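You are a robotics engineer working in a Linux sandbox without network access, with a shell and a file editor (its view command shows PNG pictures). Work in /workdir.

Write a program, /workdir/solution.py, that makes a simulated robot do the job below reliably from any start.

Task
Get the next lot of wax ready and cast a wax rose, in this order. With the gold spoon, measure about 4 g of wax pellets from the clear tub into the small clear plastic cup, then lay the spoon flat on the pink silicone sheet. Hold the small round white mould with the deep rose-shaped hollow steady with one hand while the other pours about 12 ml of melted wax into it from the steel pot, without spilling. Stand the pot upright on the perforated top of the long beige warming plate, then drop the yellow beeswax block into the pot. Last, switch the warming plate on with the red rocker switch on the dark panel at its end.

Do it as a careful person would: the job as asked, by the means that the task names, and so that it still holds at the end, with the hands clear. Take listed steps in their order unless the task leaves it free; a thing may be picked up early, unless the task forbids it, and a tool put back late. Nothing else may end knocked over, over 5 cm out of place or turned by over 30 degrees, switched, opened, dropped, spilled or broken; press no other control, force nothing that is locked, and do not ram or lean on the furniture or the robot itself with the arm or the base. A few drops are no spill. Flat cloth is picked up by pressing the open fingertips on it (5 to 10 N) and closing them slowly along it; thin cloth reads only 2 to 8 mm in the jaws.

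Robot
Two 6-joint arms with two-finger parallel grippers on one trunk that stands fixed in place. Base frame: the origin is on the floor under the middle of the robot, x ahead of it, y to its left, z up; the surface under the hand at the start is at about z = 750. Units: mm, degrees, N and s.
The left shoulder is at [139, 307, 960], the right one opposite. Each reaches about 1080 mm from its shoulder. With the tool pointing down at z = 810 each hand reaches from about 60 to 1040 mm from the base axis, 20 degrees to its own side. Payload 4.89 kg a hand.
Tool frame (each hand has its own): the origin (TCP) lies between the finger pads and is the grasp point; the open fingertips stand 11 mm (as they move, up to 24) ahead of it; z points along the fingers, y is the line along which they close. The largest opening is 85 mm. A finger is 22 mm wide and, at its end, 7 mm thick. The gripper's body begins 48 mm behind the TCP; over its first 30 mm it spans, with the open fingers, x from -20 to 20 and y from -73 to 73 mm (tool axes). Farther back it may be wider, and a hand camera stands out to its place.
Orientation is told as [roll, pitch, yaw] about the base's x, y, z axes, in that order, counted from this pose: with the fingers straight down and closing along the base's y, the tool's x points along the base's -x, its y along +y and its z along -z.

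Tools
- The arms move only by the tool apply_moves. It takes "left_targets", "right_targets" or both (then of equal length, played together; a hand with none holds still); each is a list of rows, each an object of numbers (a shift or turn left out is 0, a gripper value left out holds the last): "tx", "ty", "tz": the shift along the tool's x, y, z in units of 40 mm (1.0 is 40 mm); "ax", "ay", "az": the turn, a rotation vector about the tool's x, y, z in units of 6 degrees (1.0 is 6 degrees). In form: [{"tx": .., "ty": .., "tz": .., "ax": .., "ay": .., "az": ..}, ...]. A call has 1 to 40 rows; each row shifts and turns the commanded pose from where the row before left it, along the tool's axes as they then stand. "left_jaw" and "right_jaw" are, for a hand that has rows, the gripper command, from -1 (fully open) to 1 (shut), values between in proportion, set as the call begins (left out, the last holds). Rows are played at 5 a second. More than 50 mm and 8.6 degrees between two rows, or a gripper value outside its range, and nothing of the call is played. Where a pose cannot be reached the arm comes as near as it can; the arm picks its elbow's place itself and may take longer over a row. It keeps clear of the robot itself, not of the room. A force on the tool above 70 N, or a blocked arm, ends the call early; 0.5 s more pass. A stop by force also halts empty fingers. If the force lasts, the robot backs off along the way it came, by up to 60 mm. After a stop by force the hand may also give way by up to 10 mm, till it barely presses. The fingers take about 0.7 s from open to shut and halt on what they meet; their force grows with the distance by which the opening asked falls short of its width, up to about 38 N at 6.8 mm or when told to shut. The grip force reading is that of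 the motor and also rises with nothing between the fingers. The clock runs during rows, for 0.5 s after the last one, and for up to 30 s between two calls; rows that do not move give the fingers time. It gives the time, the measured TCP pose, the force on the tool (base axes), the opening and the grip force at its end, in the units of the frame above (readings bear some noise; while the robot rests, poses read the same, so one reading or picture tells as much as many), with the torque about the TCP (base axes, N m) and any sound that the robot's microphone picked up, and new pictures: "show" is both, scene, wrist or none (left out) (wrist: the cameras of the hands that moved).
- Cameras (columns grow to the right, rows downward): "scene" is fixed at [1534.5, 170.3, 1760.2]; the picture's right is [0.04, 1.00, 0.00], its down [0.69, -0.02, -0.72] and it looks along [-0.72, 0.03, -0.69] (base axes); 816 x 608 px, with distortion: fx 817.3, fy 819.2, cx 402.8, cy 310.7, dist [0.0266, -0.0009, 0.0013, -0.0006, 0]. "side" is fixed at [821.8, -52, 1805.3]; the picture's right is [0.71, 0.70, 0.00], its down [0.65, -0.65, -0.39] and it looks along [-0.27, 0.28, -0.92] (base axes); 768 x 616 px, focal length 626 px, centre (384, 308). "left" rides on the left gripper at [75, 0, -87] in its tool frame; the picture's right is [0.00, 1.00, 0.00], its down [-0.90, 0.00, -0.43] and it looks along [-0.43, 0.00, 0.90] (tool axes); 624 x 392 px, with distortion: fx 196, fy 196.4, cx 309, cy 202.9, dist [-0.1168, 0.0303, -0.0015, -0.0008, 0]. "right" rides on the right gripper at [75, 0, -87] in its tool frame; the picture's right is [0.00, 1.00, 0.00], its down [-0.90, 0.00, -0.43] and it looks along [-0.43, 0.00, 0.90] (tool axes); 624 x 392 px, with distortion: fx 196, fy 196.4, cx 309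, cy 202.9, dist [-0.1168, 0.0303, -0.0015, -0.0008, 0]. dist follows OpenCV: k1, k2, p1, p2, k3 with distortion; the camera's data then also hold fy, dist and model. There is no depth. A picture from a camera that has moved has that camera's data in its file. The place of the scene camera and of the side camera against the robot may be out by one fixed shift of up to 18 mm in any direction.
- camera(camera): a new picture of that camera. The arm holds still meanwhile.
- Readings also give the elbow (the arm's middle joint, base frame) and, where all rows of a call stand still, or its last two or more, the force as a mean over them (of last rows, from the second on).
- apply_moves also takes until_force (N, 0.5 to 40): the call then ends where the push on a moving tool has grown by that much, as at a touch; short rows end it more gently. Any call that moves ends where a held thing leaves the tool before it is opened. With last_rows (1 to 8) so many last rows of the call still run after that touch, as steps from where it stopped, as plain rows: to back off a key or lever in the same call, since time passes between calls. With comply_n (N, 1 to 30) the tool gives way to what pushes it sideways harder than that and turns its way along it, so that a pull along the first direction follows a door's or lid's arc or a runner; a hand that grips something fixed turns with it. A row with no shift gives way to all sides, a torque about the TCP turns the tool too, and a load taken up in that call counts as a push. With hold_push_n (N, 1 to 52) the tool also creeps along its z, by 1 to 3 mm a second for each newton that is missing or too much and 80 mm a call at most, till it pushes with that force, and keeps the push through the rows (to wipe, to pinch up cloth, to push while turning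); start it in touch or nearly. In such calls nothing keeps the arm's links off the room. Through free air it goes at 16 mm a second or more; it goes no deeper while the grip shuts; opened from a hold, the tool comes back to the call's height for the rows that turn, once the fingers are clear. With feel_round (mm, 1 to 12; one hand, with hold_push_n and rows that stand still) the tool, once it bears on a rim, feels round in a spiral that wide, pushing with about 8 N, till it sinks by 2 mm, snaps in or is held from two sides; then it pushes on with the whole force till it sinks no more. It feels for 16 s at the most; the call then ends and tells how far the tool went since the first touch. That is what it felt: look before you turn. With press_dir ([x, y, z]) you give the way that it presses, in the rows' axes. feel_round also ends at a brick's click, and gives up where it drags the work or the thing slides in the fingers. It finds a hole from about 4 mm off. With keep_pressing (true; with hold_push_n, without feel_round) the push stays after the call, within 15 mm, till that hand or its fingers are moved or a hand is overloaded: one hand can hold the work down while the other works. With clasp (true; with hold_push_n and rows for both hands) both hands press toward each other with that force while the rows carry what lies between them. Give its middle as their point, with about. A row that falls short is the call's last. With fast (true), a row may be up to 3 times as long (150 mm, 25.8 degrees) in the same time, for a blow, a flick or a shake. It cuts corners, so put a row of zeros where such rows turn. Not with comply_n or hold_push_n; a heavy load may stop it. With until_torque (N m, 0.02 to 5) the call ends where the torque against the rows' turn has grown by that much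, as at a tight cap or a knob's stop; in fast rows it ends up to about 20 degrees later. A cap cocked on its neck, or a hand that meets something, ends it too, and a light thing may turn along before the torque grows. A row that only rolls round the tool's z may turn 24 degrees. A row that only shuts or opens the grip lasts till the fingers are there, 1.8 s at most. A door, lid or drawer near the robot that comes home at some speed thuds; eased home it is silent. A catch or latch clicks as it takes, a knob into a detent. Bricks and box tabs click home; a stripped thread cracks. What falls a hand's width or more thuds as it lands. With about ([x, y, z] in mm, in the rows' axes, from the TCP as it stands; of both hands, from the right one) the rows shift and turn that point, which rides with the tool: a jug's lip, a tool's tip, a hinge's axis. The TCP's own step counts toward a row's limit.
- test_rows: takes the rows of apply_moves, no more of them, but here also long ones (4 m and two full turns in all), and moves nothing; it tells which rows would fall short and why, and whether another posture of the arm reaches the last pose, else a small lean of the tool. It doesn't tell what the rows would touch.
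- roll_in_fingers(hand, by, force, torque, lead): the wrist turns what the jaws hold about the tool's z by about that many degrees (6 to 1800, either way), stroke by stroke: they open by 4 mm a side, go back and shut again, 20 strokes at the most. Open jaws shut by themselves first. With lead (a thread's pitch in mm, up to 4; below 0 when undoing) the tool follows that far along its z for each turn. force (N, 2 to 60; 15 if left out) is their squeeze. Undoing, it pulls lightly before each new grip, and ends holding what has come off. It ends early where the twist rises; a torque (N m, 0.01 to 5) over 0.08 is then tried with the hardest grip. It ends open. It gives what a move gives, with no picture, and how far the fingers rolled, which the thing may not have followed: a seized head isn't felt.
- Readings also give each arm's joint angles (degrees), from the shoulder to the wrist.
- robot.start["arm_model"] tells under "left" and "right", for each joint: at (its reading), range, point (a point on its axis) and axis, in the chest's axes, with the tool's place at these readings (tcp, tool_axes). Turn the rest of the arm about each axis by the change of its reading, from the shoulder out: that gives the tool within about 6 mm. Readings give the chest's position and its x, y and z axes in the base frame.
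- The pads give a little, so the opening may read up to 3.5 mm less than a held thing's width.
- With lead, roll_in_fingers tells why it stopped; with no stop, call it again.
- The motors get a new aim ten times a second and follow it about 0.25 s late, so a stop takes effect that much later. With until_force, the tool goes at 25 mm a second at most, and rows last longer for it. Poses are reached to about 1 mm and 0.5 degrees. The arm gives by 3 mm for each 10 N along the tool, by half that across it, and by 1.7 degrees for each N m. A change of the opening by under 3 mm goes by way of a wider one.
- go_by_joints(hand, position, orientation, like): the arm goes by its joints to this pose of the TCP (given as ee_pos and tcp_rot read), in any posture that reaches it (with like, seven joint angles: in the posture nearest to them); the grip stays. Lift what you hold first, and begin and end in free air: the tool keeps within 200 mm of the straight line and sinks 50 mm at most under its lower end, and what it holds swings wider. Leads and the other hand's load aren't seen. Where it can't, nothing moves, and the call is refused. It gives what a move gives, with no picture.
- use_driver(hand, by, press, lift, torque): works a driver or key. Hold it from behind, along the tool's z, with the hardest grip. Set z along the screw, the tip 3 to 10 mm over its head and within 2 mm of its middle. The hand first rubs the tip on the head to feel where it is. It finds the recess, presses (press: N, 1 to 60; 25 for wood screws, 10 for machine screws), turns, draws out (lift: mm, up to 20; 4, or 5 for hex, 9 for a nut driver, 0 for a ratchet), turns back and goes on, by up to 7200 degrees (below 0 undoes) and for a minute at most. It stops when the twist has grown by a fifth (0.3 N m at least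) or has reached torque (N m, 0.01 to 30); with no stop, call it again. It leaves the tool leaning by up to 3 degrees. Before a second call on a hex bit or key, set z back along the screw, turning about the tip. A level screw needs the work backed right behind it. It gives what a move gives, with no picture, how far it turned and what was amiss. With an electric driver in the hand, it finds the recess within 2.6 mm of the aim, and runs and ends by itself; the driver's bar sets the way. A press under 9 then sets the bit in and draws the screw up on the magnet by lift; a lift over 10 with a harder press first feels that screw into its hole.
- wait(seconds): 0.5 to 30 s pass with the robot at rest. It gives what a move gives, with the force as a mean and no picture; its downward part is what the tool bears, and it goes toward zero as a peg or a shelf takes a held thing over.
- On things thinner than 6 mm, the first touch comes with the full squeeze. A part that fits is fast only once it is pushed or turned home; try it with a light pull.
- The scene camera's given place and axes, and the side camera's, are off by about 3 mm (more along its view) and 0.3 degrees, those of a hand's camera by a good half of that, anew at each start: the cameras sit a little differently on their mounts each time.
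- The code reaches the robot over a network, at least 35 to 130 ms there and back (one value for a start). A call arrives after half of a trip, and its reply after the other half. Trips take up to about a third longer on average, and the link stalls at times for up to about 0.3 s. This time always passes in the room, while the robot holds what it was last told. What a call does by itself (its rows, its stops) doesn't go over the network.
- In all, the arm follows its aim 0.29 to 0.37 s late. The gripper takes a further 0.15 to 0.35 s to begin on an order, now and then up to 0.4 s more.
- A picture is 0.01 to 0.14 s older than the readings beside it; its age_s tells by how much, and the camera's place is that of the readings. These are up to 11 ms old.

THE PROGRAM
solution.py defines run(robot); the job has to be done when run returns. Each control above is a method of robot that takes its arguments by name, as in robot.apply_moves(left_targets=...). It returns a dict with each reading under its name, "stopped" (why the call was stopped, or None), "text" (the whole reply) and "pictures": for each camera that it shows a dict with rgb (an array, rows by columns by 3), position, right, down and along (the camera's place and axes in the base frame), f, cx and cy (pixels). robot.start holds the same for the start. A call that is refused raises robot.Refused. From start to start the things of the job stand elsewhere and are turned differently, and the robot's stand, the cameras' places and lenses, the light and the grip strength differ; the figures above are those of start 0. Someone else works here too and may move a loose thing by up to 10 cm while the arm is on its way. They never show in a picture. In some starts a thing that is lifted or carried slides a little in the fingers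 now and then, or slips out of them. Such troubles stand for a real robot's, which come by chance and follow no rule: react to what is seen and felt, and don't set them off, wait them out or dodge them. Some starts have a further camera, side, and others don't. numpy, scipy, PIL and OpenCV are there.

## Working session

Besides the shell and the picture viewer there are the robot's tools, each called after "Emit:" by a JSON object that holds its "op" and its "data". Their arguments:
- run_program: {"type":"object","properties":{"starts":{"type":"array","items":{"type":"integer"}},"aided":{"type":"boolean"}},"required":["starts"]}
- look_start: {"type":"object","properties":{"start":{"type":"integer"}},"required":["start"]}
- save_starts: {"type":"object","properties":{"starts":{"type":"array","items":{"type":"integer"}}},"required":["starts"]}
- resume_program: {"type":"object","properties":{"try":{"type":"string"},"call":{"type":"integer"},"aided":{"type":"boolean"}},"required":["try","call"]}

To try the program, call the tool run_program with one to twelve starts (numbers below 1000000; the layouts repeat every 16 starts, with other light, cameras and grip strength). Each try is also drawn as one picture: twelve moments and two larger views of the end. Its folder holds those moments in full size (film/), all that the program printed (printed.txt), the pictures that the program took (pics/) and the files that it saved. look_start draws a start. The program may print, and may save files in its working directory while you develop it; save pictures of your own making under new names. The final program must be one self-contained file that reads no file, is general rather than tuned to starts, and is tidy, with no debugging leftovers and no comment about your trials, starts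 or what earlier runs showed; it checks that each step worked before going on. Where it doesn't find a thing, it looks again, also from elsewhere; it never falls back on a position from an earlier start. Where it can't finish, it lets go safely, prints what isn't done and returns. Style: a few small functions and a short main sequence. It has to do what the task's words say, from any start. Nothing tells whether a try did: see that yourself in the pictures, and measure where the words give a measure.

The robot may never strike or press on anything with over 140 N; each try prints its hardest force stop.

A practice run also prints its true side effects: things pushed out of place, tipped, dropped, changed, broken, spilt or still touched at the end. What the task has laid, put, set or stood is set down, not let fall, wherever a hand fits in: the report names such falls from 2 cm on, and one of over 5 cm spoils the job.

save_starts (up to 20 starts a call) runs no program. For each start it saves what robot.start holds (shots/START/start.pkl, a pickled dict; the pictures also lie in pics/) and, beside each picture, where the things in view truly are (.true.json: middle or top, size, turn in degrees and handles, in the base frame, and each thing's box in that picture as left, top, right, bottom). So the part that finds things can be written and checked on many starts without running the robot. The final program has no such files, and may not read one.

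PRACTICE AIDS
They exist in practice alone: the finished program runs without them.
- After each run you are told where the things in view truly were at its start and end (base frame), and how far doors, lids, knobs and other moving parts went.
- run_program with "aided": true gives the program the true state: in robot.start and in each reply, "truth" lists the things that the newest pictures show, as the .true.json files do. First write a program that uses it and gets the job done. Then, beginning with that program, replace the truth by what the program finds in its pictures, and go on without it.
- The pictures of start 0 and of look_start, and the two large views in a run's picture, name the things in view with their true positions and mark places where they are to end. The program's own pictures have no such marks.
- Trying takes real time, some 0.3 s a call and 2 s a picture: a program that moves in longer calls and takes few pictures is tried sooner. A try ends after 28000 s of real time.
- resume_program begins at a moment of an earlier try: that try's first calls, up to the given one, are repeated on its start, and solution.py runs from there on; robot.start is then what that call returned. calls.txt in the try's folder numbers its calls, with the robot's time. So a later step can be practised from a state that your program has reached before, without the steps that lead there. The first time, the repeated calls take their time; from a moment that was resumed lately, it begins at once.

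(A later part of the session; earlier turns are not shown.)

Emit:
{"op": "run_program", "data": {"starts": [32,33,34,35,37,38,39,40,41,42,43,12], "aided": true}}

```text
start 32: the program ran to its end; ended at 947 s after 362 calls; force stops 0; side effects: spilled 83 ml or g; something was spilt; picture: runs/013_start32/film.png
truly, at the start (base frame, mm): gold wax spoon middle [354.0, 311.0, 753.0], turned 86.0 degrees; tub of wax pellets middle [455.0, 546.0, 785.0], turned 37.0 degrees; small weighing cup middle [530.0, 136.0, 773.0], turned -88.0 degrees; pink silicone mould sheet middle [849.0, 475.0, 754.0], turned -89.0 degrees; steel melting pot middle [500.0, -90.0, 788.0], turned -90.0 degrees; white rose mould middle [623.0, -62.0, 768.0], turned 1.0 degrees; warming plate top top [776.0, 248.0, 859.0], turned -90.0 degrees; yellow beeswax block middle [490.0, 302.0, 758.0], turned 68.0 degrees; warming plate middle [788.0, 263.0, 804.0], turned -88.0 degrees; white wax petal middle [741.0, 621.0, 771.0], turned -73.0 degrees; white petal veiner middle [741.0, 621.0, 760.0], turned -73.0 degrees
truly, at the end (base frame, mm): gold wax spoon middle [844.0, 480.0, 761.0], turned 165.0 degrees; tub of wax pellets middle [456.0, 548.0, 785.0], turned 39.0 degrees; small weighing cup middle [530.0, 136.0, 773.0], turned -88.0 degrees; pink silicone mould sheet middle [849.0, 475.0, 754.0], turned -89.0 degrees; steel melting pot middle [524.0, -147.0, 788.0], turned -83.0 degrees; white rose mould middle [628.0, -63.0, 768.0], turned 4.0 degrees; warming plate top top [776.0, 248.0, 859.0], turned -90.0 degrees; yellow beeswax block middle [490.0, 302.0, 758.0], turned 68.0 degrees; warming plate plug middle [774.0, -558.0, 807.0], turned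 -90.0 degrees; dial middle [800.0, -390.0, 798.0], turned to 0.0 degrees (shut 0.0, open 355.0); warming plate cord middle [699.0, -240.0, 757.0]; warming plate middle [788.0, 263.0, 804.0], turned -88.0 degrees; kitchen timer middle [800.0, -390.0, 767.0], turned -90.0 degrees
truly, parts that move: fan button slides from 0 (shut) to 2 (open) mm: -0 at the start, -0 to -0 on the way, -0 at the end; dial turns from 0 (shut) to 355 (open) degrees: 0 at the start, 0 to 0 on the way, 0 at the end; ring clamp screw turns from 0 (shut) to 360 (open) degrees: 0 at the start, 0 to 0 on the way, 0 at the end; microscope carriage slides from 0 (shut) to 85 (open) mm: 0.1 at the start, 0.1 to 0.1 on the way, 0.1 at the end; sprung tweezer leaf turns from 0 (shut) to 6 (open) degrees: -0 at the start, -0 to -0 on the way, -0 at the end; hot plate knob turns from 0 (shut) to 240 (open) degrees: 0 at the start, 0 to 0 on the way, 0 at the end; fan rotor turns from 0 (shut) to 360 (open) degrees: 0 at the start, 0 to 0 on the way, 0 at the end; red warming plate switch turns from -10 (shut) to 10 (open) degrees: -10 at the start, -10 to -10 on the way, -10 at the end
cast_rose: the pot slipped out of the right hand
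cast_rose: too little wax runs from the pot
cast_rose: too little wax runs from the pot
cast_rose: too little wax runs from the pot
cast_rose: too little wax runs from the pot
Not done: pour 12 ml of wax into the mould; stand the pot on the plate; drop the block into the pot; switch the plate on

start 33: the program ran to its end; ended at 440 s after 160 calls; force stops 0; side effects: none; picture: runs/013_start33/film.png
truly, at the start (base frame, mm): gold wax spoon middle [407.0, 460.0, 753.0], turned 149.0 degrees; tub of wax pellets middle [585.0, 543.0, 785.0], turned 124.0 degrees; small weighing cup middle [380.0, 225.0, 773.0], turned 115.0 degrees; pink silicone mould sheet middle [850.0, 475.0, 754.0], turned -89.0 degrees; steel melting pot middle [470.0, -83.0, 788.0], turned -90.0 degrees; white rose mould middle [627.0, -298.0, 768.0], turned -108.0 degrees; warming plate top top [777.0, 247.0, 859.0], turned -90.0 degrees; yellow beeswax block middle [489.0, 193.0, 758.0], turned 85.0 degrees; red warming plate switch middle [837.0, 412.0, 781.0], turned to -10.0 degrees (shut -10.0, open 10.0); warming plate cord middle [699.0, -240.0, 757.0]; fan button middle [804.0, 41.0, 779.0], slid to -0.0 (shut 0.0, open 2.0); warming plate middle [788.0, 263.0, 804.0], turned -88.0 degrees; white wax petal middle [741.0, 621.0, 771.0], turned -73.0 degrees; blue hand fan middle [825.0, 47.0, 768.0], turned -74.0 degrees; white petal veiner middle [741.0, 621.0, 760.0], turned -73.0 degrees
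truly, at the end (base frame, mm): gold wax spoon middle [849.0, 475.0, 761.0], turned 0.0 degrees; tub of wax pellets middle [583.0, 544.0, 785.0], turned 123.0 degrees; small weighing cup middle [380.0, 225.0, 773.0], turned 115.0 degrees; pink silicone mould sheet middle [850.0, 475.0, 754.0], turned -89.0 degrees; steel melting pot middle [775.0, 203.0, 897.0], turned -90.0 degrees; white rose mould middle [630.0, -302.0, 768.0], turned -108.0 degrees; warming plate top top [777.0, 247.0, 859.0], turned -90.0 degrees; yellow beeswax block middle [777.0, 250.0, 871.0], turned 94.0 degrees; red warming plate switch middle [837.0, 412.0, 781.0], turned to 10.0 degrees (shut -10.0, open 10.0); warming plate minus key middle [727.0, 407.0, 781.0], slid to -0.0 (shut 0.0, open 2.0); warming plate plus key middle [752.0, 408.0, 781.0], slid to -0.0 (shut 0.0, open 2.0); warming plate plug middle [773.0, -558.0, 807.0], turned -90.0 degrees; dial middle [800.0, -390.0, 798.0], turned to 0.0 degrees (shut 0.0, open 355.0); warming plate cord middle [699.0, -240.0, 757.0]; warming plate middle [788.0, 263.0, 804.0], turned -88.0 degrees
truly, parts that move: red warming plate switch turns from -10 (shut) to 10 (open) degrees: -10 at the start, -10 to 10 on the way, 10 at the end; fan button slides from 0 (shut) to 2 (open) mm: -0 at the start, -0 to -0 on the way, -0 at the end; dial turns from 0 (shut) to 355 (open) degrees: 0 at the start, 0 to 0 on the way, 0 at the end; ring clamp screw turns from 0 (shut) to 360 (open) degrees: 0 at the start, 0 to 0 on the way, 0 at the end; microscope carriage slides from 0 (shut) to 85 (open) mm: 0.1 at the start, 0.1 to 0.1 on the way, 0.1 at the end; sprung tweezer leaf turns from 0 (shut) to 6 (open) degrees: -0 at the start, -0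 to -0 on the way, -0 at the end; hot plate knob turns from 0 (shut) to 240 (open) degrees: 0 at the start, 0 to 0 on the way, 0 at the end; fan rotor turns from 0 (shut) to 360 (open) degrees: 0 at the start, 0 to 0 on the way, 0 at the end
measure_pellets: the spoon's bowl is not seen

start 34: the program ran to its end; ended at 525 s after 209 calls; force stops 0; side effects: none; picture: runs/013_start34/film.png
truly, at the start (base frame, mm): gold wax spoon middle [467.0, 523.0, 753.0], turned 16.0 degrees; tub of wax pellets middle [468.0, 388.0, 785.0], turned -161.0 degrees; small weighing cup middle [353.0, 162.0, 773.0], turned 35.0 degrees; pink silicone mould sheet middle [800.0, 475.0, 754.0], turned -89.0 degrees; steel melting pot middle [379.0, -126.0, 788.0], turned 98.0 degrees; white rose mould middle [579.0, -167.0, 768.0], turned -179.0 degrees; warming plate top top [727.0, 247.0, 859.0], turned -90.0 degrees; yellow beeswax block middle [308.0, 317.0, 758.0], turned 10.0 degrees; red warming plate switch middle [787.0, 412.0, 781.0], turned to -10.0 degrees (shut -10.0, open 10.0); fan button middle [754.0, 41.0, 779.0], slid to -0.0 (shut 0.0, open 2.0); blue hand fan middle [775.0, 47.0, 768.0], turned -74.0 degrees; warming plate minus key middle [677.0, 407.0, 781.0], slid to -0.0 (shut 0.0, open 2.0); warming plate cord middle [649.0, -240.0, 757.0]; warming plate plus key middle [702.0, 408.0, 781.0], slid to -0.0 (shut 0.0, open 2.0); fan rotor middle [823.0, 61.0, 768.0], turned to 0.0 degrees (shut 0.0, open 360.0); warming plate middle [738.0, 263.0, 804.0], turned -88.0 degrees
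truly, at the end (base frame, mm): gold wax spoon middle [798.0, 477.0, 761.0], turned 2.0 degrees; tub of wax pellets middle [470.0, 388.0, 785.0], turned -158.0 degrees; small weighing cup middle [353.0, 162.0, 773.0], turned 35.0 degrees; pink silicone mould sheet middle [800.0, 475.0, 754.0], turned -89.0 degrees; steel melting pot middle [741.0, 211.0, 897.0], turned -76.0 degrees; white rose mould middle [580.0, -168.0, 768.0], turned -179.0 degrees; warming plate top top [727.0, 247.0, 859.0], turned -90.0 degrees; yellow beeswax block middle [308.0, 317.0, 758.0], turned 10.0 degrees; red warming plate switch middle [787.0, 412.0, 781.0], turned to -10.0 degrees (shut -10.0, open 10.0); warming plate minus key middle [677.0, 407.0, 781.0], slid to -0.0 (shut 0.0, open 2.0); warming plate plus key middle [702.0, 408.0, 781.0], slid to -0.0 (shut 0.0, open 2.0); warming plate plug middle [723.0, -558.0, 807.0], turned -90.0 degrees; dial middle [750.0, -390.0, 798.0], turned to 0.0 degrees (shut 0.0, open 355.0); warming plate cord middle [649.0, -240.0, 757.0]; warming plate middle [738.0, 263.0, 804.0], turned -88.0 degrees; kitchen timer middle [750.0, -390.0, 767.0], turned -90.0 degrees
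truly, parts that move: red warming plate switch turns from -10 (shut) to 10 (open) degrees: -10 at the start, -10 to -10 on the way, -10 at the end; fan button slides from 0 (shut) to 2 (open) mm: -0 at the start, -0 to -0 on the way, -0 at the end; warming plate minus key slides from 0 (shut) to 2 (open) mm: -0 at the start, -0 to -0 on the way, -0 at the end; warming plate plus key slides from 0 (shut) to 2 (open) mm: -0 at the start, -0 to -0 on the way, -0 at the end; fan rotor turns from 0 (shut) to 360 (open) degrees: 0 at the start, 0 to 0 on the way, 0 at the end; dial turns from 0 (shut) to 355 (open) degrees: 0 at the start, 0 to 0 on the way, 0 at the end; microscope carriage slides from 0 (shut) to 85 (open) mm: 0.1 at the start, 0.1 to 0.1 on the way, 0.1 at the end; ring clamp screw turns from 0 (shut) to 360 (open) degrees: 0 at the start, 0 to 0 on the way, 0 at the end
drop_block: the left hand did not get there (out of reach)
drop_block: the left hand did not get there (out of reach)
drop_block: the left hand did not get there (out of reach)
drop_block: the left hand did not get there (out of reach)
drop_block: the left hand did not get there (out of reach)
Not done: drop the block into the pot; switch the plate on

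start 35: the program ran to its end; ended at 463 s after 164 calls; force stops 0; side effects: none; picture: runs/013_start35/film.png
truly, at the start (base frame, mm): gold wax spoon middle [386.0, 268.0, 753.0], turned 47.0 degrees; tub of wax pellets middle [433.0, 557.0, 785.0], turned -58.0 degrees; small weighing cup middle [585.0, 162.0, 773.0], turned 107.0 degrees; pink silicone mould sheet middle [850.0, 525.0, 754.0], turned -89.0 degrees; steel melting pot middle [553.0, -52.0, 788.0], turned -96.0 degrees; white rose mould middle [450.0, -280.0, 768.0], turned -144.0 degrees; warming plate top top [777.0, 297.0, 859.0], turned -90.0 degrees; yellow beeswax block middle [379.0, 80.0, 758.0], turned -103.0 degrees; red warming plate switch middle [837.0, 462.0, 781.0], turned to -10.0 degrees (shut -10.0, open 10.0); warming plate cord middle [699.0, -190.0, 757.0]; warming plate minus key middle [727.0, 457.0, 781.0], slid to -0.0 (shut 0.0, open 2.0); warming plate plus key middle [752.0, 458.0, 781.0], slid to -0.0 (shut 0.0, open 2.0); warming plate middle [788.0, 313.0, 804.0], turned -88.0 degrees; fan button middle [804.0, 91.0, 779.0], slid to -0.0 (shut 0.0, open 2.0)
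truly, at the end (base frame, mm): gold wax spoon middle [849.0, 527.0, 761.0], turned 165.0 degrees; tub of wax pellets middle [433.0, 555.0, 785.0], turned -58.0 degrees; small weighing cup middle [585.0, 162.0, 773.0], turned 107.0 degrees; pink silicone mould sheet middle [850.0, 525.0, 754.0], turned -89.0 degrees; steel melting pot middle [777.0, 257.0, 897.0], turned -90.0 degrees; white rose mould middle [448.0, -280.0, 768.0], turned -144.0 degrees; warming plate top top [777.0, 297.0, 859.0], turned -90.0 degrees; yellow beeswax block middle [779.0, 300.0, 871.0], turned -104.0 degrees; red warming plate switch middle [837.0, 462.0, 781.0], turned to 10.0 degrees (shut -10.0, open 10.0); warming plate minus key middle [727.0, 457.0, 781.0], slid to -0.0 (shut 0.0, open 2.0); warming plate plug middle [773.0, -508.0, 807.0], turned -90.0 degrees; warming plate plus key middle [752.0, 458.0, 781.0], slid to -0.0 (shut 0.0, open 2.0); warming plate middle [788.0, 313.0, 804.0], turned -88.0 degrees; dial middle [800.0, -340.0, 798.0], turned to 0.0 degrees (shut 0.0, open 355.0)
truly, parts that move: red warming plate switch turns from -10 (shut) to 10 (open) degrees: -10 at the start, -10 to 10 on the way, 10 at the end; warming plate minus key slides from 0 (shut) to 2 (open) mm: -0 at the start, -0 to -0 on the way, -0 at the end; warming plate plus key slides from 0 (shut) to 2 (open) mm: -0 at the start, -0 to -0 on the way, -0 at the end; fan button slides from 0 (shut) to 2 (open) mm: -0 at the start, -0 to -0 on the way, -0 at the end; dial turns from 0 (shut) to 355 (open) degrees: 0 at the start, 0 to 0 on the way, 0 at the end; ring clamp screw turns from 0 (shut) to 360 (open) degrees: 0 at the start, 0 to 0 on the way, 0 at the end; microscope carriage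 slides from 0 (shut) to 85 (open) mm: 0.1 at the start, 0.1 to 0.1 on the way, 0.1 at the end; sprung tweezer leaf turns from 0 (shut) to 6 (open) degrees: -0 at the start, -0 to -0 on the way, -0 at the end

start 37: the program ran to its end; ended at 397 s after 152 calls; force stops 0; side effects: melting pot tipped; spilled 71 ml or g; melting pot is still touched; something was spilt; picture: runs/013_start37/film.png
truly, at the start (base frame, mm): gold wax spoon middle [548.0, 517.0, 753.0], turned 42.0 degrees; tub of wax pellets middle [557.0, 308.0, 785.0], turned -74.0 degrees; small weighing cup middle [508.0, 184.0, 773.0], turned -155.0 degrees; pink silicone mould sheet middle [850.0, 475.0, 754.0], turned -89.0 degrees; steel melting pot middle [500.0, -90.0, 788.0], turned -90.0 degrees; white rose mould middle [364.0, -251.0, 768.0], turned -128.0 degrees; warming plate top top [777.0, 247.0, 859.0], turned -90.0 degrees; yellow beeswax block middle [366.0, 108.0, 758.0], turned -130.0 degrees; warming plate middle [788.0, 263.0, 804.0], turned -88.0 degrees; white wax petal middle [741.0, 621.0, 771.0], turned -73.0 degrees; white petal veiner middle [741.0, 621.0, 760.0], turned -73.0 degrees; fan button middle [804.0, 41.0, 779.0], slid to -0.0 (shut 0.0, open 2.0); orange modelling tool middle [817.0, 588.0, 760.0], turned -132.0 degrees; warming plate cord middle [699.0, -240.0, 757.0]; blue hand fan middle [825.0, 47.0, 768.0], turned -74.0 degrees; hot plate knob middle [785.0, 688.0, 773.0], turned to 0.0 degrees (shut 0.0, open 240.0)
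truly, at the end (base frame, mm): gold wax spoon middle [849.0, 477.0, 761.0], turned 165.0 degrees; tub of wax pellets middle [556.0, 309.0, 785.0], turned -75.0 degrees; small weighing cup middle [509.0, 184.0, 773.0], turned -155.0 degrees; pink silicone mould sheet middle [850.0, 475.0, 754.0], turned -89.0 degrees; steel melting pot middle [452.0, -453.0, 1033.0], turned 17.0 degrees; white rose mould middle [363.0, -251.0, 768.0], turned -129.0 degrees; warming plate top top [777.0, 247.0, 859.0], turned -90.0 degrees; yellow beeswax block middle [366.0, 108.0, 758.0], turned -130.0 degrees; warming plate plug middle [773.0, -558.0, 807.0], turned -90.0 degrees; dial middle [800.0, -390.0, 798.0], turned to 0.0 degrees (shut 0.0, open 355.0); warming plate cord middle [699.0, -240.0, 757.0]; warming plate middle [788.0, 263.0, 804.0], turned -88.0 degrees; kitchen timer middle [800.0, -390.0, 767.0], turned -90.0 degrees
truly, parts that move: fan button slides from 0 (shut) to 2 (open) mm: -0 at the start, -0 to -0 on the way, -0 at the end; hot plate knob turns from 0 (shut) to 240 (open) degrees: 0 at the start, 0 to 0 on the way, 0 at the end; dial turns from 0 (shut) to 355 (open) degrees: 0 at the start, 0 to 0 on the way, 0 at the end; ring clamp screw turns from 0 (shut) to 360 (open) degrees: 0 at the start, 0 to 0 on the way, 0 at the end; microscope carriage slides from 0 (shut) to 85 (open) mm: 0.1 at the start, 0.1 to 0.1 on the way, 0.1 at the end; sprung tweezer leaf turns from 0 (shut) to 6 (open) degrees: -0 at the start, -0 to -0 on the way, -0 at the end; red warming plate switch turns from -10 (shut) to 10 (open) degrees: -10 at the start, -10 to -10 on the way, -10 at the end; warming plate minus key slides from 0 (shut) to 2 (open) mm: -0 at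 the start, -0 to -0 on the way, -0 at the end
stand_pot: the pot slipped out of the right hand
stand_pot: the right hand has no room to work
stand_pot: the right hand has no room to work
stand_pot: the right hand has no room to work
stand_pot: the right hand has no room to work
Not done: stand the pot on the plate; drop the block into the pot; switch the plate on

start 38: the program ran to its end; ended at 546 s after 197 calls; force stops 0; side effects: none; picture: runs/013_start38/film.png
truly, at the start (base frame, mm): gold wax spoon middle [349.0, 208.0, 753.0], turned 91.0 degrees; tub of wax pellets middle [533.0, 591.0, 785.0], turned -13.0 degrees; small weighing cup middle [623.0, 143.0, 773.0], turned -114.0 degrees; pink silicone mould sheet middle [850.0, 525.0, 754.0], turned -89.0 degrees; steel melting pot middle [505.0, -38.0, 788.0], turned -180.0 degrees; white rose mould middle [614.0, -264.0, 768.0], turned -58.0 degrees; warming plate top top [777.0, 297.0, 859.0], turned -90.0 degrees; yellow beeswax block middle [509.0, 221.0, 758.0], turned -104.0 degrees; red warming plate switch middle [837.0, 462.0, 781.0], turned to -10.0 degrees (shut -10.0, open 10.0); warming plate cord middle [699.0, -190.0, 757.0]; warming plate middle [788.0, 313.0, 804.0], turned -88.0 degrees; white wax petal middle [741.0, 671.0, 771.0], turned -73.0 degrees; fan button middle [804.0, 91.0, 779.0], slid to -0.0 (shut 0.0, open 2.0)
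truly, at the end (base frame, mm): gold wax spoon middle [847.0, 527.0, 761.0], turned 165.0 degrees; tub of wax pellets middle [533.0, 590.0, 785.0], turned -13.0 degrees; small weighing cup middle [623.0, 143.0, 773.0], turned -114.0 degrees; pink silicone mould sheet middle [850.0, 525.0, 754.0], turned -89.0 degrees; steel melting pot middle [766.0, 257.0, 897.0], turned -105.0 degrees; white rose mould middle [616.0, -266.0, 768.0], turned -57.0 degrees; warming plate top top [777.0, 297.0, 859.0], turned -90.0 degrees; yellow beeswax block middle [780.0, 300.0, 871.0], turned -105.0 degrees; red warming plate switch middle [837.0, 462.0, 781.0], turned to 10.0 degrees (shut -10.0, open 10.0); warming plate minus key middle [727.0, 457.0, 781.0], slid to -0.0 (shut 0.0, open 2.0); warming plate plug middle [773.0, -508.0, 807.0], turned -90.0 degrees; warming plate plus key middle [752.0, 458.0, 781.0], slid to -0.0 (shut 0.0, open 2.0); warming plate middle [788.0, 313.0, 804.0], turned -88.0 degrees; dial middle [800.0, -340.0, 798.0], turned to 0.0 degrees (shut 0.0, open 355.0)
truly, parts that move: red warming plate switch turns from -10 (shut) to 10 (open) degrees: -10 at the start, -10 to 10 on the way, 10 at the end; fan button slides from 0 (shut) to 2 (open) mm: -0 at the start, -0 to -0 on the way, -0 at the end; dial turns from 0 (shut) to 355 (open) degrees: 0 at the start, 0 to 0 on the way, 0 at the end; ring clamp screw turns from 0 (shut) to 360 (open) degrees: 0 at the start, 0 to 0 on the way, 0 at the end; microscope carriage slides from 0 (shut) to 85 (open) mm: 0.1 at the start, 0.1 to 0.1 on the way, 0.1 at the end; sprung tweezer leaf turns from 0 (shut) to 6 (open) degrees: -0 at the start, -0 to -0 on the way, -0 at the end; fan rotor turns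 from 0 (shut) to 360 (open) degrees: 0 at the start, 0 to 0 on the way, 0 at the end; hot plate knob turns from 0 (shut) to 240 (open) degrees: 0 at the start, 0 to 0 on the way, 0 at the end

start 39: the program ran to its end; ended at 527 s after 190 calls; force stops 0; side effects: none; picture: runs/013_start39/film.png
truly, at the start (base frame, mm): gold wax spoon middle [498.0, 470.0, 753.0], turned 167.0 degrees; tub of wax pellets middle [587.0, 590.0, 785.0], turned -156.0 degrees; small weighing cup middle [616.0, 173.0, 773.0], turned 26.0 degrees; pink silicone mould sheet middle [850.0, 525.0, 754.0], turned -89.0 degrees; steel melting pot middle [459.0, 41.0, 788.0], turned 178.0 degrees; white rose mould middle [418.0, -266.0, 768.0], turned 138.0 degrees; warming plate top top [777.0, 297.0, 859.0], turned -90.0 degrees; yellow beeswax block middle [354.0, 169.0, 758.0], turned 75.0 degrees; red warming plate switch middle [837.0, 462.0, 781.0], turned to -10.0 degrees (shut -10.0, open 10.0)
truly, at the end (base frame, mm): gold wax spoon middle [846.0, 527.0, 761.0], turned 166.0 degrees; tub of wax pellets middle [587.0, 590.0, 785.0], turned -158.0 degrees; small weighing cup middle [616.0, 173.0, 773.0], turned 26.0 degrees; pink silicone mould sheet middle [850.0, 525.0, 754.0], turned -89.0 degrees; steel melting pot middle [776.0, 258.0, 897.0], turned -90.0 degrees; white rose mould middle [419.0, -267.0, 768.0], turned 139.0 degrees; warming plate top top [777.0, 297.0, 859.0], turned -90.0 degrees; yellow beeswax block middle [777.0, 297.0, 871.0], turned 74.0 degrees; red warming plate switch middle [837.0, 462.0, 781.0], turned to 10.0 degrees (shut -10.0, open 10.0); warming plate minus key middle [727.0, 457.0, 781.0], slid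 to -0.0 (shut 0.0, open 2.0); warming plate plug middle [773.0, -508.0, 807.0], turned -90.0 degrees; warming plate plus key middle [752.0, 458.0, 781.0], slid to -0.0 (shut 0.0, open 2.0); warming plate middle [788.0, 313.0, 804.0], turned -88.0 degrees; dial middle [800.0, -340.0, 798.0], turned to 0.0 degrees (shut 0.0, open 355.0)
truly, parts that move: red warming plate switch turns from -10 (shut) to 10 (open) degrees: -10 at the start, -10 to 10 on the way, 10 at the end; fan button slides from 0 (shut) to 2 (open) mm: -0 at the start, -0 to -0 on the way, -0 at the end; dial turns from 0 (shut) to 355 (open) degrees: 0 at the start, 0 to 0 on the way, 0 at the end; ring clamp screw turns from 0 (shut) to 360 (open) degrees: 0 at the start, 0 to 0 on the way, 0 at the end; microscope carriage slides from 0 (shut) to 85 (open) mm: 0.1 at the start, 0.1 to 0.1 on the way, 0.1 at the end; sprung tweezer leaf turns from 0 (shut) to 6 (open) degrees: -0 at the start, -0 to -0 on the way, -0 at the end; fan rotor turns from 0 (shut) to 360 (open) degrees: 0 at the start, 0 to 0 on the way, 0 at the end; hot plate knob turns from 0 (shut) to 240 (open) degrees: 0 at the start, 0 to 0 on the way, 0 at the end

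start 40: the program ran to its end; ended at 480 s after 177 calls; force stops 0; side effects: none; picture: runs/013_start40/film.png
truly, at the start (base frame, mm): gold wax spoon middle [456.0, 447.0, 753.0], turned 164.0 degrees; tub of wax pellets middle [668.0, 461.0, 785.0], turned -10.0 degrees; small weighing cup middle [500.0, 334.0, 773.0], turned -112.0 degrees; pink silicone mould sheet middle [899.0, 475.0, 754.0], turned -89.0 degrees; steel melting pot middle [550.0, -90.0, 788.0], turned -90.0 degrees; white rose mould middle [582.0, -318.0, 768.0], turned 9.0 degrees; warming plate top top [826.0, 248.0, 859.0], turned -90.0 degrees; yellow beeswax block middle [602.0, 217.0, 758.0], turned -84.0 degrees; red warming plate switch middle [887.0, 412.0, 781.0], turned to -10.0 degrees (shut -10.0, open 10.0); white wax petal middle [791.0, 621.0, 771.0], turned -73.0 degrees; white petal veiner middle [791.0, 621.0, 760.0], turned -73.0 degrees; orange modelling tool middle [867.0, 589.0, 760.0], turned -132.0 degrees; hot plate knob middle [835.0, 688.0, 773.0], turned to 0.0 degrees (shut 0.0, open 240.0); warming plate middle [838.0, 263.0, 804.0], turned -88.0 degrees; warming plate cord middle [749.0, -240.0, 757.0]
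truly, at the end (base frame, mm): gold wax spoon middle [900.0, 476.0, 761.0], turned 166.0 degrees; tub of wax pellets middle [669.0, 462.0, 785.0], turned -13.0 degrees; small weighing cup middle [500.0, 334.0, 773.0], turned -112.0 degrees; pink silicone mould sheet middle [900.0, 475.0, 754.0], turned -89.0 degrees; steel melting pot middle [815.0, 202.0, 897.0], turned -106.0 degrees; white rose mould middle [580.0, -317.0, 768.0], turned 8.0 degrees; warming plate top top [826.0, 248.0, 859.0], turned -90.0 degrees; yellow beeswax block middle [825.0, 239.0, 871.0], turned -92.0 degrees; red warming plate switch middle [887.0, 412.0, 781.0], turned to 10.0 degrees (shut -10.0, open 10.0); warming plate minus key middle [777.0, 407.0, 781.0], slid to -0.0 (shut 0.0, open 2.0); warming plate plus key middle [802.0, 408.0, 781.0], slid to -0.0 (shut 0.0, open 2.0); warming plate plug middle [824.0, -558.0, 807.0], turned -90.0 degrees
truly, parts that move: red warming plate switch turns from -10 (shut) to 10 (open) degrees: -10 at the start, -10 to 10 on the way, 10 at the end; hot plate knob turns from 0 (shut) to 240 (open) degrees: 0 at the start, 0 to 0 on the way, 0 at the end; dial turns from 0 (shut) to 355 (open) degrees: 0 at the start, 0 to 0 on the way, 0 at the end; microscope carriage slides from 0 (shut) to 85 (open) mm: 0.1 at the start, 0.1 to 0.1 on the way, 0.1 at the end; sprung tweezer leaf turns from 0 (shut) to 6 (open) degrees: -0 at the start, -0 to -0 on the way, -0 at the end; warming plate minus key slides from 0 (shut) to 2 (open) mm: -0 at the start, -0 to -0 on the way, -0 at the end; warming plate plus key slides from 0 (shut) to 2 (open) mm: -0 at the start, -0 to -0 on the way, -0 at the end; fan button slides from 0 (shut) to 2 (open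) mm: -0 at the start, -0 to -0 on the way, -0 at the end

start 41: the program ran to its end; ended at 429 s after 163 calls; force stops 0; side effects: none; picture: runs/013_start41/film.png
truly, at the start (base frame, mm): gold wax spoon middle [657.0, 249.0, 753.0], turned -50.0 degrees; tub of wax pellets middle [634.0, 517.0, 785.0], turned -137.0 degrees; small weighing cup middle [652.0, 121.0, 773.0], turned -27.0 degrees; pink silicone mould sheet middle [900.0, 475.0, 754.0], turned -89.0 degrees; steel melting pot middle [601.0, -236.0, 788.0], turned 111.0 degrees; white rose mould middle [407.0, -284.0, 768.0], turned -177.0 degrees; warming plate top top [827.0, 247.0, 859.0], turned -90.0 degrees; yellow beeswax block middle [438.0, 245.0, 758.0], turned -101.0 degrees; warming plate middle [838.0, 263.0, 804.0], turned -88.0 degrees; warming plate cord middle [749.0, -240.0, 757.0]; fan button middle [854.0, 41.0, 779.0], slid to -0.0 (shut 0.0, open 2.0)
truly, at the end (base frame, mm): gold wax spoon middle [900.0, 478.0, 761.0], turned 165.0 degrees; tub of wax pellets middle [633.0, 519.0, 785.0], turned -138.0 degrees; small weighing cup middle [652.0, 121.0, 773.0], turned -27.0 degrees; pink silicone mould sheet middle [900.0, 475.0, 754.0], turned -89.0 degrees; steel melting pot middle [814.0, 208.0, 897.0], turned -105.0 degrees; white rose mould middle [407.0, -284.0, 768.0], turned -177.0 degrees; warming plate top top [827.0, 247.0, 859.0], turned -90.0 degrees; yellow beeswax block middle [826.0, 248.0, 871.0], turned -104.0 degrees; red warming plate switch middle [887.0, 412.0, 781.0], turned to 10.0 degrees (shut -10.0, open 10.0); warming plate minus key middle [777.0, 407.0, 781.0], slid to -0.0 (shut 0.0, open 2.0); warming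 plate plus key middle [802.0, 408.0, 781.0], slid to -0.0 (shut 0.0, open 2.0)
truly, parts that move: fan button slides from 0 (shut) to 2 (open) mm: -0 at the start, -0 to -0 on the way, -0 at the end; dial turns from 0 (shut) to 355 (open) degrees: 0 at the start, 0 to 0 on the way, 0 at the end; ring clamp screw turns from 0 (shut) to 360 (open) degrees: 0 at the start, 0 to 0 on the way, 0 at the end; microscope carriage slides from 0 (shut) to 85 (open) mm: 0.1 at the start, 0.1 to 0.1 on the way, 0.1 at the end; sprung tweezer leaf turns from 0 (shut) to 6 (open) degrees: -0 at the start, -0 to -0 on the way, -0 at the end; fan rotor turns from 0 (shut) to 360 (open) degrees: 0 at the start, 0 to 0 on the way, 0 at the end; hot plate knob turns from 0 (shut) to 240 (open) degrees: 0 at the start, 0 to 0 on the way, 0 at the end; red warming plate switch turns from -10 (shut) to 10 (open) degrees: -10 at the start, -10 to 10 on the way, 10 at the end

start 42: the program ran to its end; ended at 1099 s after 435 calls; force stops 0; side effects: none; picture: runs/013_start42/film.png
truly, at the start (base frame, mm): gold wax spoon middle [490.0, 263.0, 753.0], turned 144.0 degrees; tub of wax pellets middle [467.0, 514.0, 785.0], turned 170.0 degrees; small weighing cup middle [598.0, 424.0, 773.0], turned 154.0 degrees; pink silicone mould sheet middle [800.0, 475.0, 754.0], turned -89.0 degrees; steel melting pot middle [519.0, 25.0, 788.0], turned 94.0 degrees; white rose mould middle [434.0, -336.0, 768.0], turned -44.0 degrees; warming plate top top [727.0, 247.0, 859.0], turned -90.0 degrees; yellow beeswax block middle [326.0, -108.0, 758.0], turned 62.0 degrees; red warming plate switch middle [787.0, 412.0, 781.0], turned to -10.0 degrees (shut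 -10.0, open 10.0); fan button middle [754.0, 41.0, 779.0], slid to -0.0 (shut 0.0, open 2.0); white wax petal middle [691.0, 621.0, 771.0], turned -73.0 degrees; warming plate cord middle [649.0, -240.0, 757.0]; white petal veiner middle [691.0, 621.0, 760.0], turned -73.0 degrees; blue hand fan middle [775.0, 47.0, 768.0], turned -74.0 degrees; hot plate knob middle [735.0, 688.0, 773.0], turned to 0.0 degrees (shut 0.0, open 240.0); orange modelling tool middle [767.0, 588.0, 760.0], turned -132.0 degrees
truly, at the end (base frame, mm): gold wax spoon middle [801.0, 475.0, 761.0], turned 1.0 degrees; tub of wax pellets middle [466.0, 511.0, 785.0], turned 170.0 degrees; small weighing cup middle [598.0, 424.0, 773.0], turned 154.0 degrees; pink silicone mould sheet middle [800.0, 475.0, 754.0], turned -89.0 degrees; steel melting pot middle [541.0, -204.0, 788.0], turned -71.0 degrees; white rose mould middle [429.0, -334.0, 768.0], turned -46.0 degrees; warming plate top top [727.0, 247.0, 859.0], turned -90.0 degrees; yellow beeswax block middle [326.0, -108.0, 758.0], turned 62.0 degrees; red warming plate switch middle [787.0, 412.0, 781.0], turned to -10.0 degrees (shut -10.0, open 10.0); warming plate plug middle [723.0, -558.0, 807.0], turned -90.0 degrees; dial middle [750.0, -390.0, 798.0], turned to 0.0 degrees (shut 0.0, open 355.0); warming plate cord middle [649.0, -240.0, 757.0]; warming plate middle [738.0, 263.0, 804.0], turned -88.0 degrees; kitchen timer middle [750.0, -390.0, 767.0], turned -90.0 degrees; white wax petal middle [691.0, 621.0, 771.0], turned -73.0 degrees; white petal veiner middle [691.0, 621.0, 760.0], turned -73.0 degrees
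truly, parts that move: red warming plate switch turns from -10 (shut) to 10 (open) degrees: -10 at the start, -10 to -10 on the way, -10 at the end; fan button slides from 0 (shut) to 2 (open) mm: -0 at the start, -0 to -0 on the way, -0 at the end; hot plate knob turns from 0 (shut) to 240 (open) degrees: 0 at the start, 0 to 0 on the way, 0 at the end; dial turns from 0 (shut) to 355 (open) degrees: 0 at the start, 0 to 0 on the way, 0 at the end; ring clamp screw turns from 0 (shut) to 360 (open) degrees: 0 at the start, 0 to 0 on the way, 0 at the end; microscope carriage slides from 0 (shut) to 85 (open) mm: 0.1 at the start, 0.1 to 0.1 on the way, 0.1 at the end; sprung tweezer leaf turns from 0 (shut) to 6 (open) degrees: -0 at the start, -0 to -0 on the way, -0 at the end; warming plate minus key slides from 0 (shut) to 2 (open) mm: -0 at the start, -0 to -0 on the way, -0 at the end
measure_pellets: the spoon slipped out of the left hand
cast_rose: too little wax runs from the pot
cast_rose: too little wax runs from the pot
cast_rose: too little wax runs from the pot
cast_rose: too little wax runs from the pot
cast_rose: too little wax runs from the pot
Not done: pour 12 ml of wax into the mould; stand the pot on the plate; drop the block into the pot; switch the plate on

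start 43: the program ran to its end; ended at 848 s after 331 calls; force stops 0; side effects: none; picture: runs/013_start43/film.png
truly, at the start (base frame, mm): gold wax spoon middle [498.0, 595.0, 753.0], turned 143.0 degrees; tub of wax pellets middle [580.0, 327.0, 785.0], turned 172.0 degrees; small weighing cup middle [577.0, 156.0, 773.0], turned 168.0 degrees; pink silicone mould sheet middle [850.0, 525.0, 754.0], turned -89.0 degrees; steel melting pot middle [449.0, -9.0, 788.0], turned 163.0 degrees; white rose mould middle [458.0, -205.0, 768.0], turned -73.0 degrees; warming plate top top [777.0, 297.0, 859.0], turned -90.0 degrees; yellow beeswax block middle [496.0, 215.0, 758.0], turned 56.0 degrees; red warming plate switch middle [837.0, 462.0, 781.0], turned to -10.0 degrees (shut -10.0, open 10.0); warming plate cord middle [699.0, -190.0, 757.0]; warming plate plus key middle [752.0, 458.0, 781.0], slid to -0.0 (shut 0.0, open 2.0); white wax petal middle [741.0, 671.0, 771.0], turned -73.0 degrees; white petal veiner middle [741.0, 671.0, 760.0], turned -73.0 degrees; fan button middle [804.0, 91.0, 779.0], slid to -0.0 (shut 0.0, open 2.0); orange modelling tool middle [817.0, 638.0, 760.0], turned -132.0 degrees; hot plate knob middle [785.0, 738.0, 773.0], turned to 0.0 degrees (shut 0.0, open 240.0)
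truly, at the end (base frame, mm): gold wax spoon middle [850.0, 529.0, 761.0], turned 164.0 degrees; tub of wax pellets middle [579.0, 328.0, 785.0], turned 172.0 degrees; small weighing cup middle [577.0, 156.0, 773.0], turned 168.0 degrees; pink silicone mould sheet middle [850.0, 525.0, 754.0], turned -89.0 degrees; steel melting pot middle [432.0, -271.0, 815.0], turned -27.0 degrees; white rose mould middle [462.0, -210.0, 768.0], turned -70.0 degrees; warming plate top top [777.0, 297.0, 859.0], turned -90.0 degrees; yellow beeswax block middle [496.0, 215.0, 758.0], turned 56.0 degrees; red warming plate switch middle [837.0, 462.0, 781.0], turned to -10.0 degrees (shut -10.0, open 10.0); warming plate plug middle [773.0, -508.0, 807.0], turned -90.0 degrees; warming plate plus key middle [752.0, 458.0, 781.0], slid to -0.0 (shut 0.0, open 2.0); warming plate middle [788.0, 313.0, 804.0], turned -88.0 degrees; dial middle [800.0, -340.0, 798.0], turned to 0.0 degrees (shut 0.0, open 355.0)
truly, parts that move: red warming plate switch turns from -10 (shut) to 10 (open) degrees: -10 at the start, -10 to -10 on the way, -10 at the end; warming plate plus key slides from 0 (shut) to 2 (open) mm: -0 at the start, -0 to -0 on the way, -0 at the end; fan button slides from 0 (shut) to 2 (open) mm: -0 at the start, -0 to -0 on the way, -0 at the end; hot plate knob turns from 0 (shut) to 240 (open) degrees: 0 at the start, 0 to 0 on the way, 0 at the end; dial turns from 0 (shut) to 355 (open) degrees: 0 at the start, 0 to 0 on the way, 0 at the end; ring clamp screw turns from 0 (shut) to 360 (open) degrees: 0 at the start, 0 to 0 on the way, 0 at the end; microscope carriage slides from 0 (shut) to 85 (open) mm: 0.1 at the start, 0.1 to 0.1 on the way, 0.1 at the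 end; sprung tweezer leaf turns from 0 (shut) to 6 (open) degrees: -0 at the start, -0 to -0 on the way, -0 at the end
cast_rose: too little wax runs from the pot
cast_rose: too little wax runs from the pot
cast_rose: the pot slipped out of the right hand
cast_rose: the pot was not found
cast_rose: the pot was not found
Not done: pour 12 ml of wax into the mould; stand the pot on the plate; drop the block into the pot; switch the plate on

start 12: the program ran to its end; ended at 507 s after 186 calls; force stops 0; side effects: none; picture: runs/013_start12/film.png
truly, at the start (base frame, mm): gold wax spoon middle [444.0, 347.0, 753.0], turned -67.0 degrees; tub of wax pellets middle [524.0, 500.0, 785.0], turned 176.0 degrees; small weighing cup middle [607.0, 274.0, 773.0], turned 130.0 degrees; pink silicone mould sheet middle [850.0, 475.0, 754.0], turned -89.0 degrees; steel melting pot middle [495.0, -47.0, 788.0], turned -21.0 degrees; white rose mould middle [474.0, -329.0, 768.0], turned -98.0 degrees; warming plate top top [777.0, 247.0, 859.0], turned -90.0 degrees; yellow beeswax block middle [356.0, 132.0, 758.0], turned 26.0 degrees; warming plate cord middle [699.0, -240.0, 757.0]; fan button middle [804.0, 41.0, 779.0], slid to -0.0 (shut 0.0, open 2.0); blue hand fan middle [825.0, 47.0, 768.0], turned -74.0 degrees; white wax petal middle [741.0, 621.0, 771.0], turned -73.0 degrees; warming plate middle [788.0, 263.0, 804.0], turned -88.0 degrees
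truly, at the end (base frame, mm): gold wax spoon middle [848.0, 476.0, 761.0], turned 167.0 degrees; tub of wax pellets middle [525.0, 506.0, 785.0], turned 174.0 degrees; small weighing cup middle [607.0, 274.0, 773.0], turned 130.0 degrees; pink silicone mould sheet middle [850.0, 475.0, 754.0], turned -89.0 degrees; steel melting pot middle [776.0, 208.0, 897.0], turned -90.0 degrees; white rose mould middle [473.0, -329.0, 768.0], turned -99.0 degrees; warming plate top top [777.0, 247.0, 859.0], turned -90.0 degrees; yellow beeswax block middle [778.0, 249.0, 871.0], turned 31.0 degrees; red warming plate switch middle [837.0, 412.0, 781.0], turned to 10.0 degrees (shut -10.0, open 10.0); warming plate minus key middle [727.0, 407.0, 781.0], slid to -0.0 (shut 0.0, open 2.0); warming plate plus key middle [752.0, 408.0, 781.0], slid to -0.0 (shut 0.0, open 2.0); warming plate plug middle [773.0, -558.0, 807.0], turned -90.0 degrees; dial middle [800.0, -390.0, 798.0], turned to 0.0 degrees (shut 0.0, open 355.0); warming plate cord middle [699.0, -240.0, 757.0]; warming plate middle [788.0, 263.0, 804.0], turned -88.0 degrees; kitchen timer middle [800.0, -390.0, 767.0], turned -90.0 degrees
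truly, parts that move: fan button slides from 0 (shut) to 2 (open) mm: -0 at the start, -0 to -0 on the way, -0 at the end; dial turns from 0 (shut) to 355 (open) degrees: 0 at the start, 0 to 0 on the way, 0 at the end; ring clamp screw turns from 0 (shut) to 360 (open) degrees: 0 at the start, 0 to 0 on the way, 0 at the end; microscope carriage slides from 0 (shut) to 85 (open) mm: 0.1 at the start, 0.1 to 0.1 on the way, 0.1 at the end; sprung tweezer leaf turns from 0 (shut) to 6 (open) degrees: -0 at the start, -0 to -0 on the way, -0 at the end; red warming plate switch turns from -10 (shut) to 10 (open) degrees: -10 at the start, -10 to 10 on the way, 10 at the end; hot plate knob turns from 0 (shut) to 240 (open) degrees: 0 at the start, 0 to 0 on the way, 0 at the end; warming plate minus key slides from 0 (shut) to 2 (open) mm: -0 at the start, -0 to -0 on the way, -0 at the end
```

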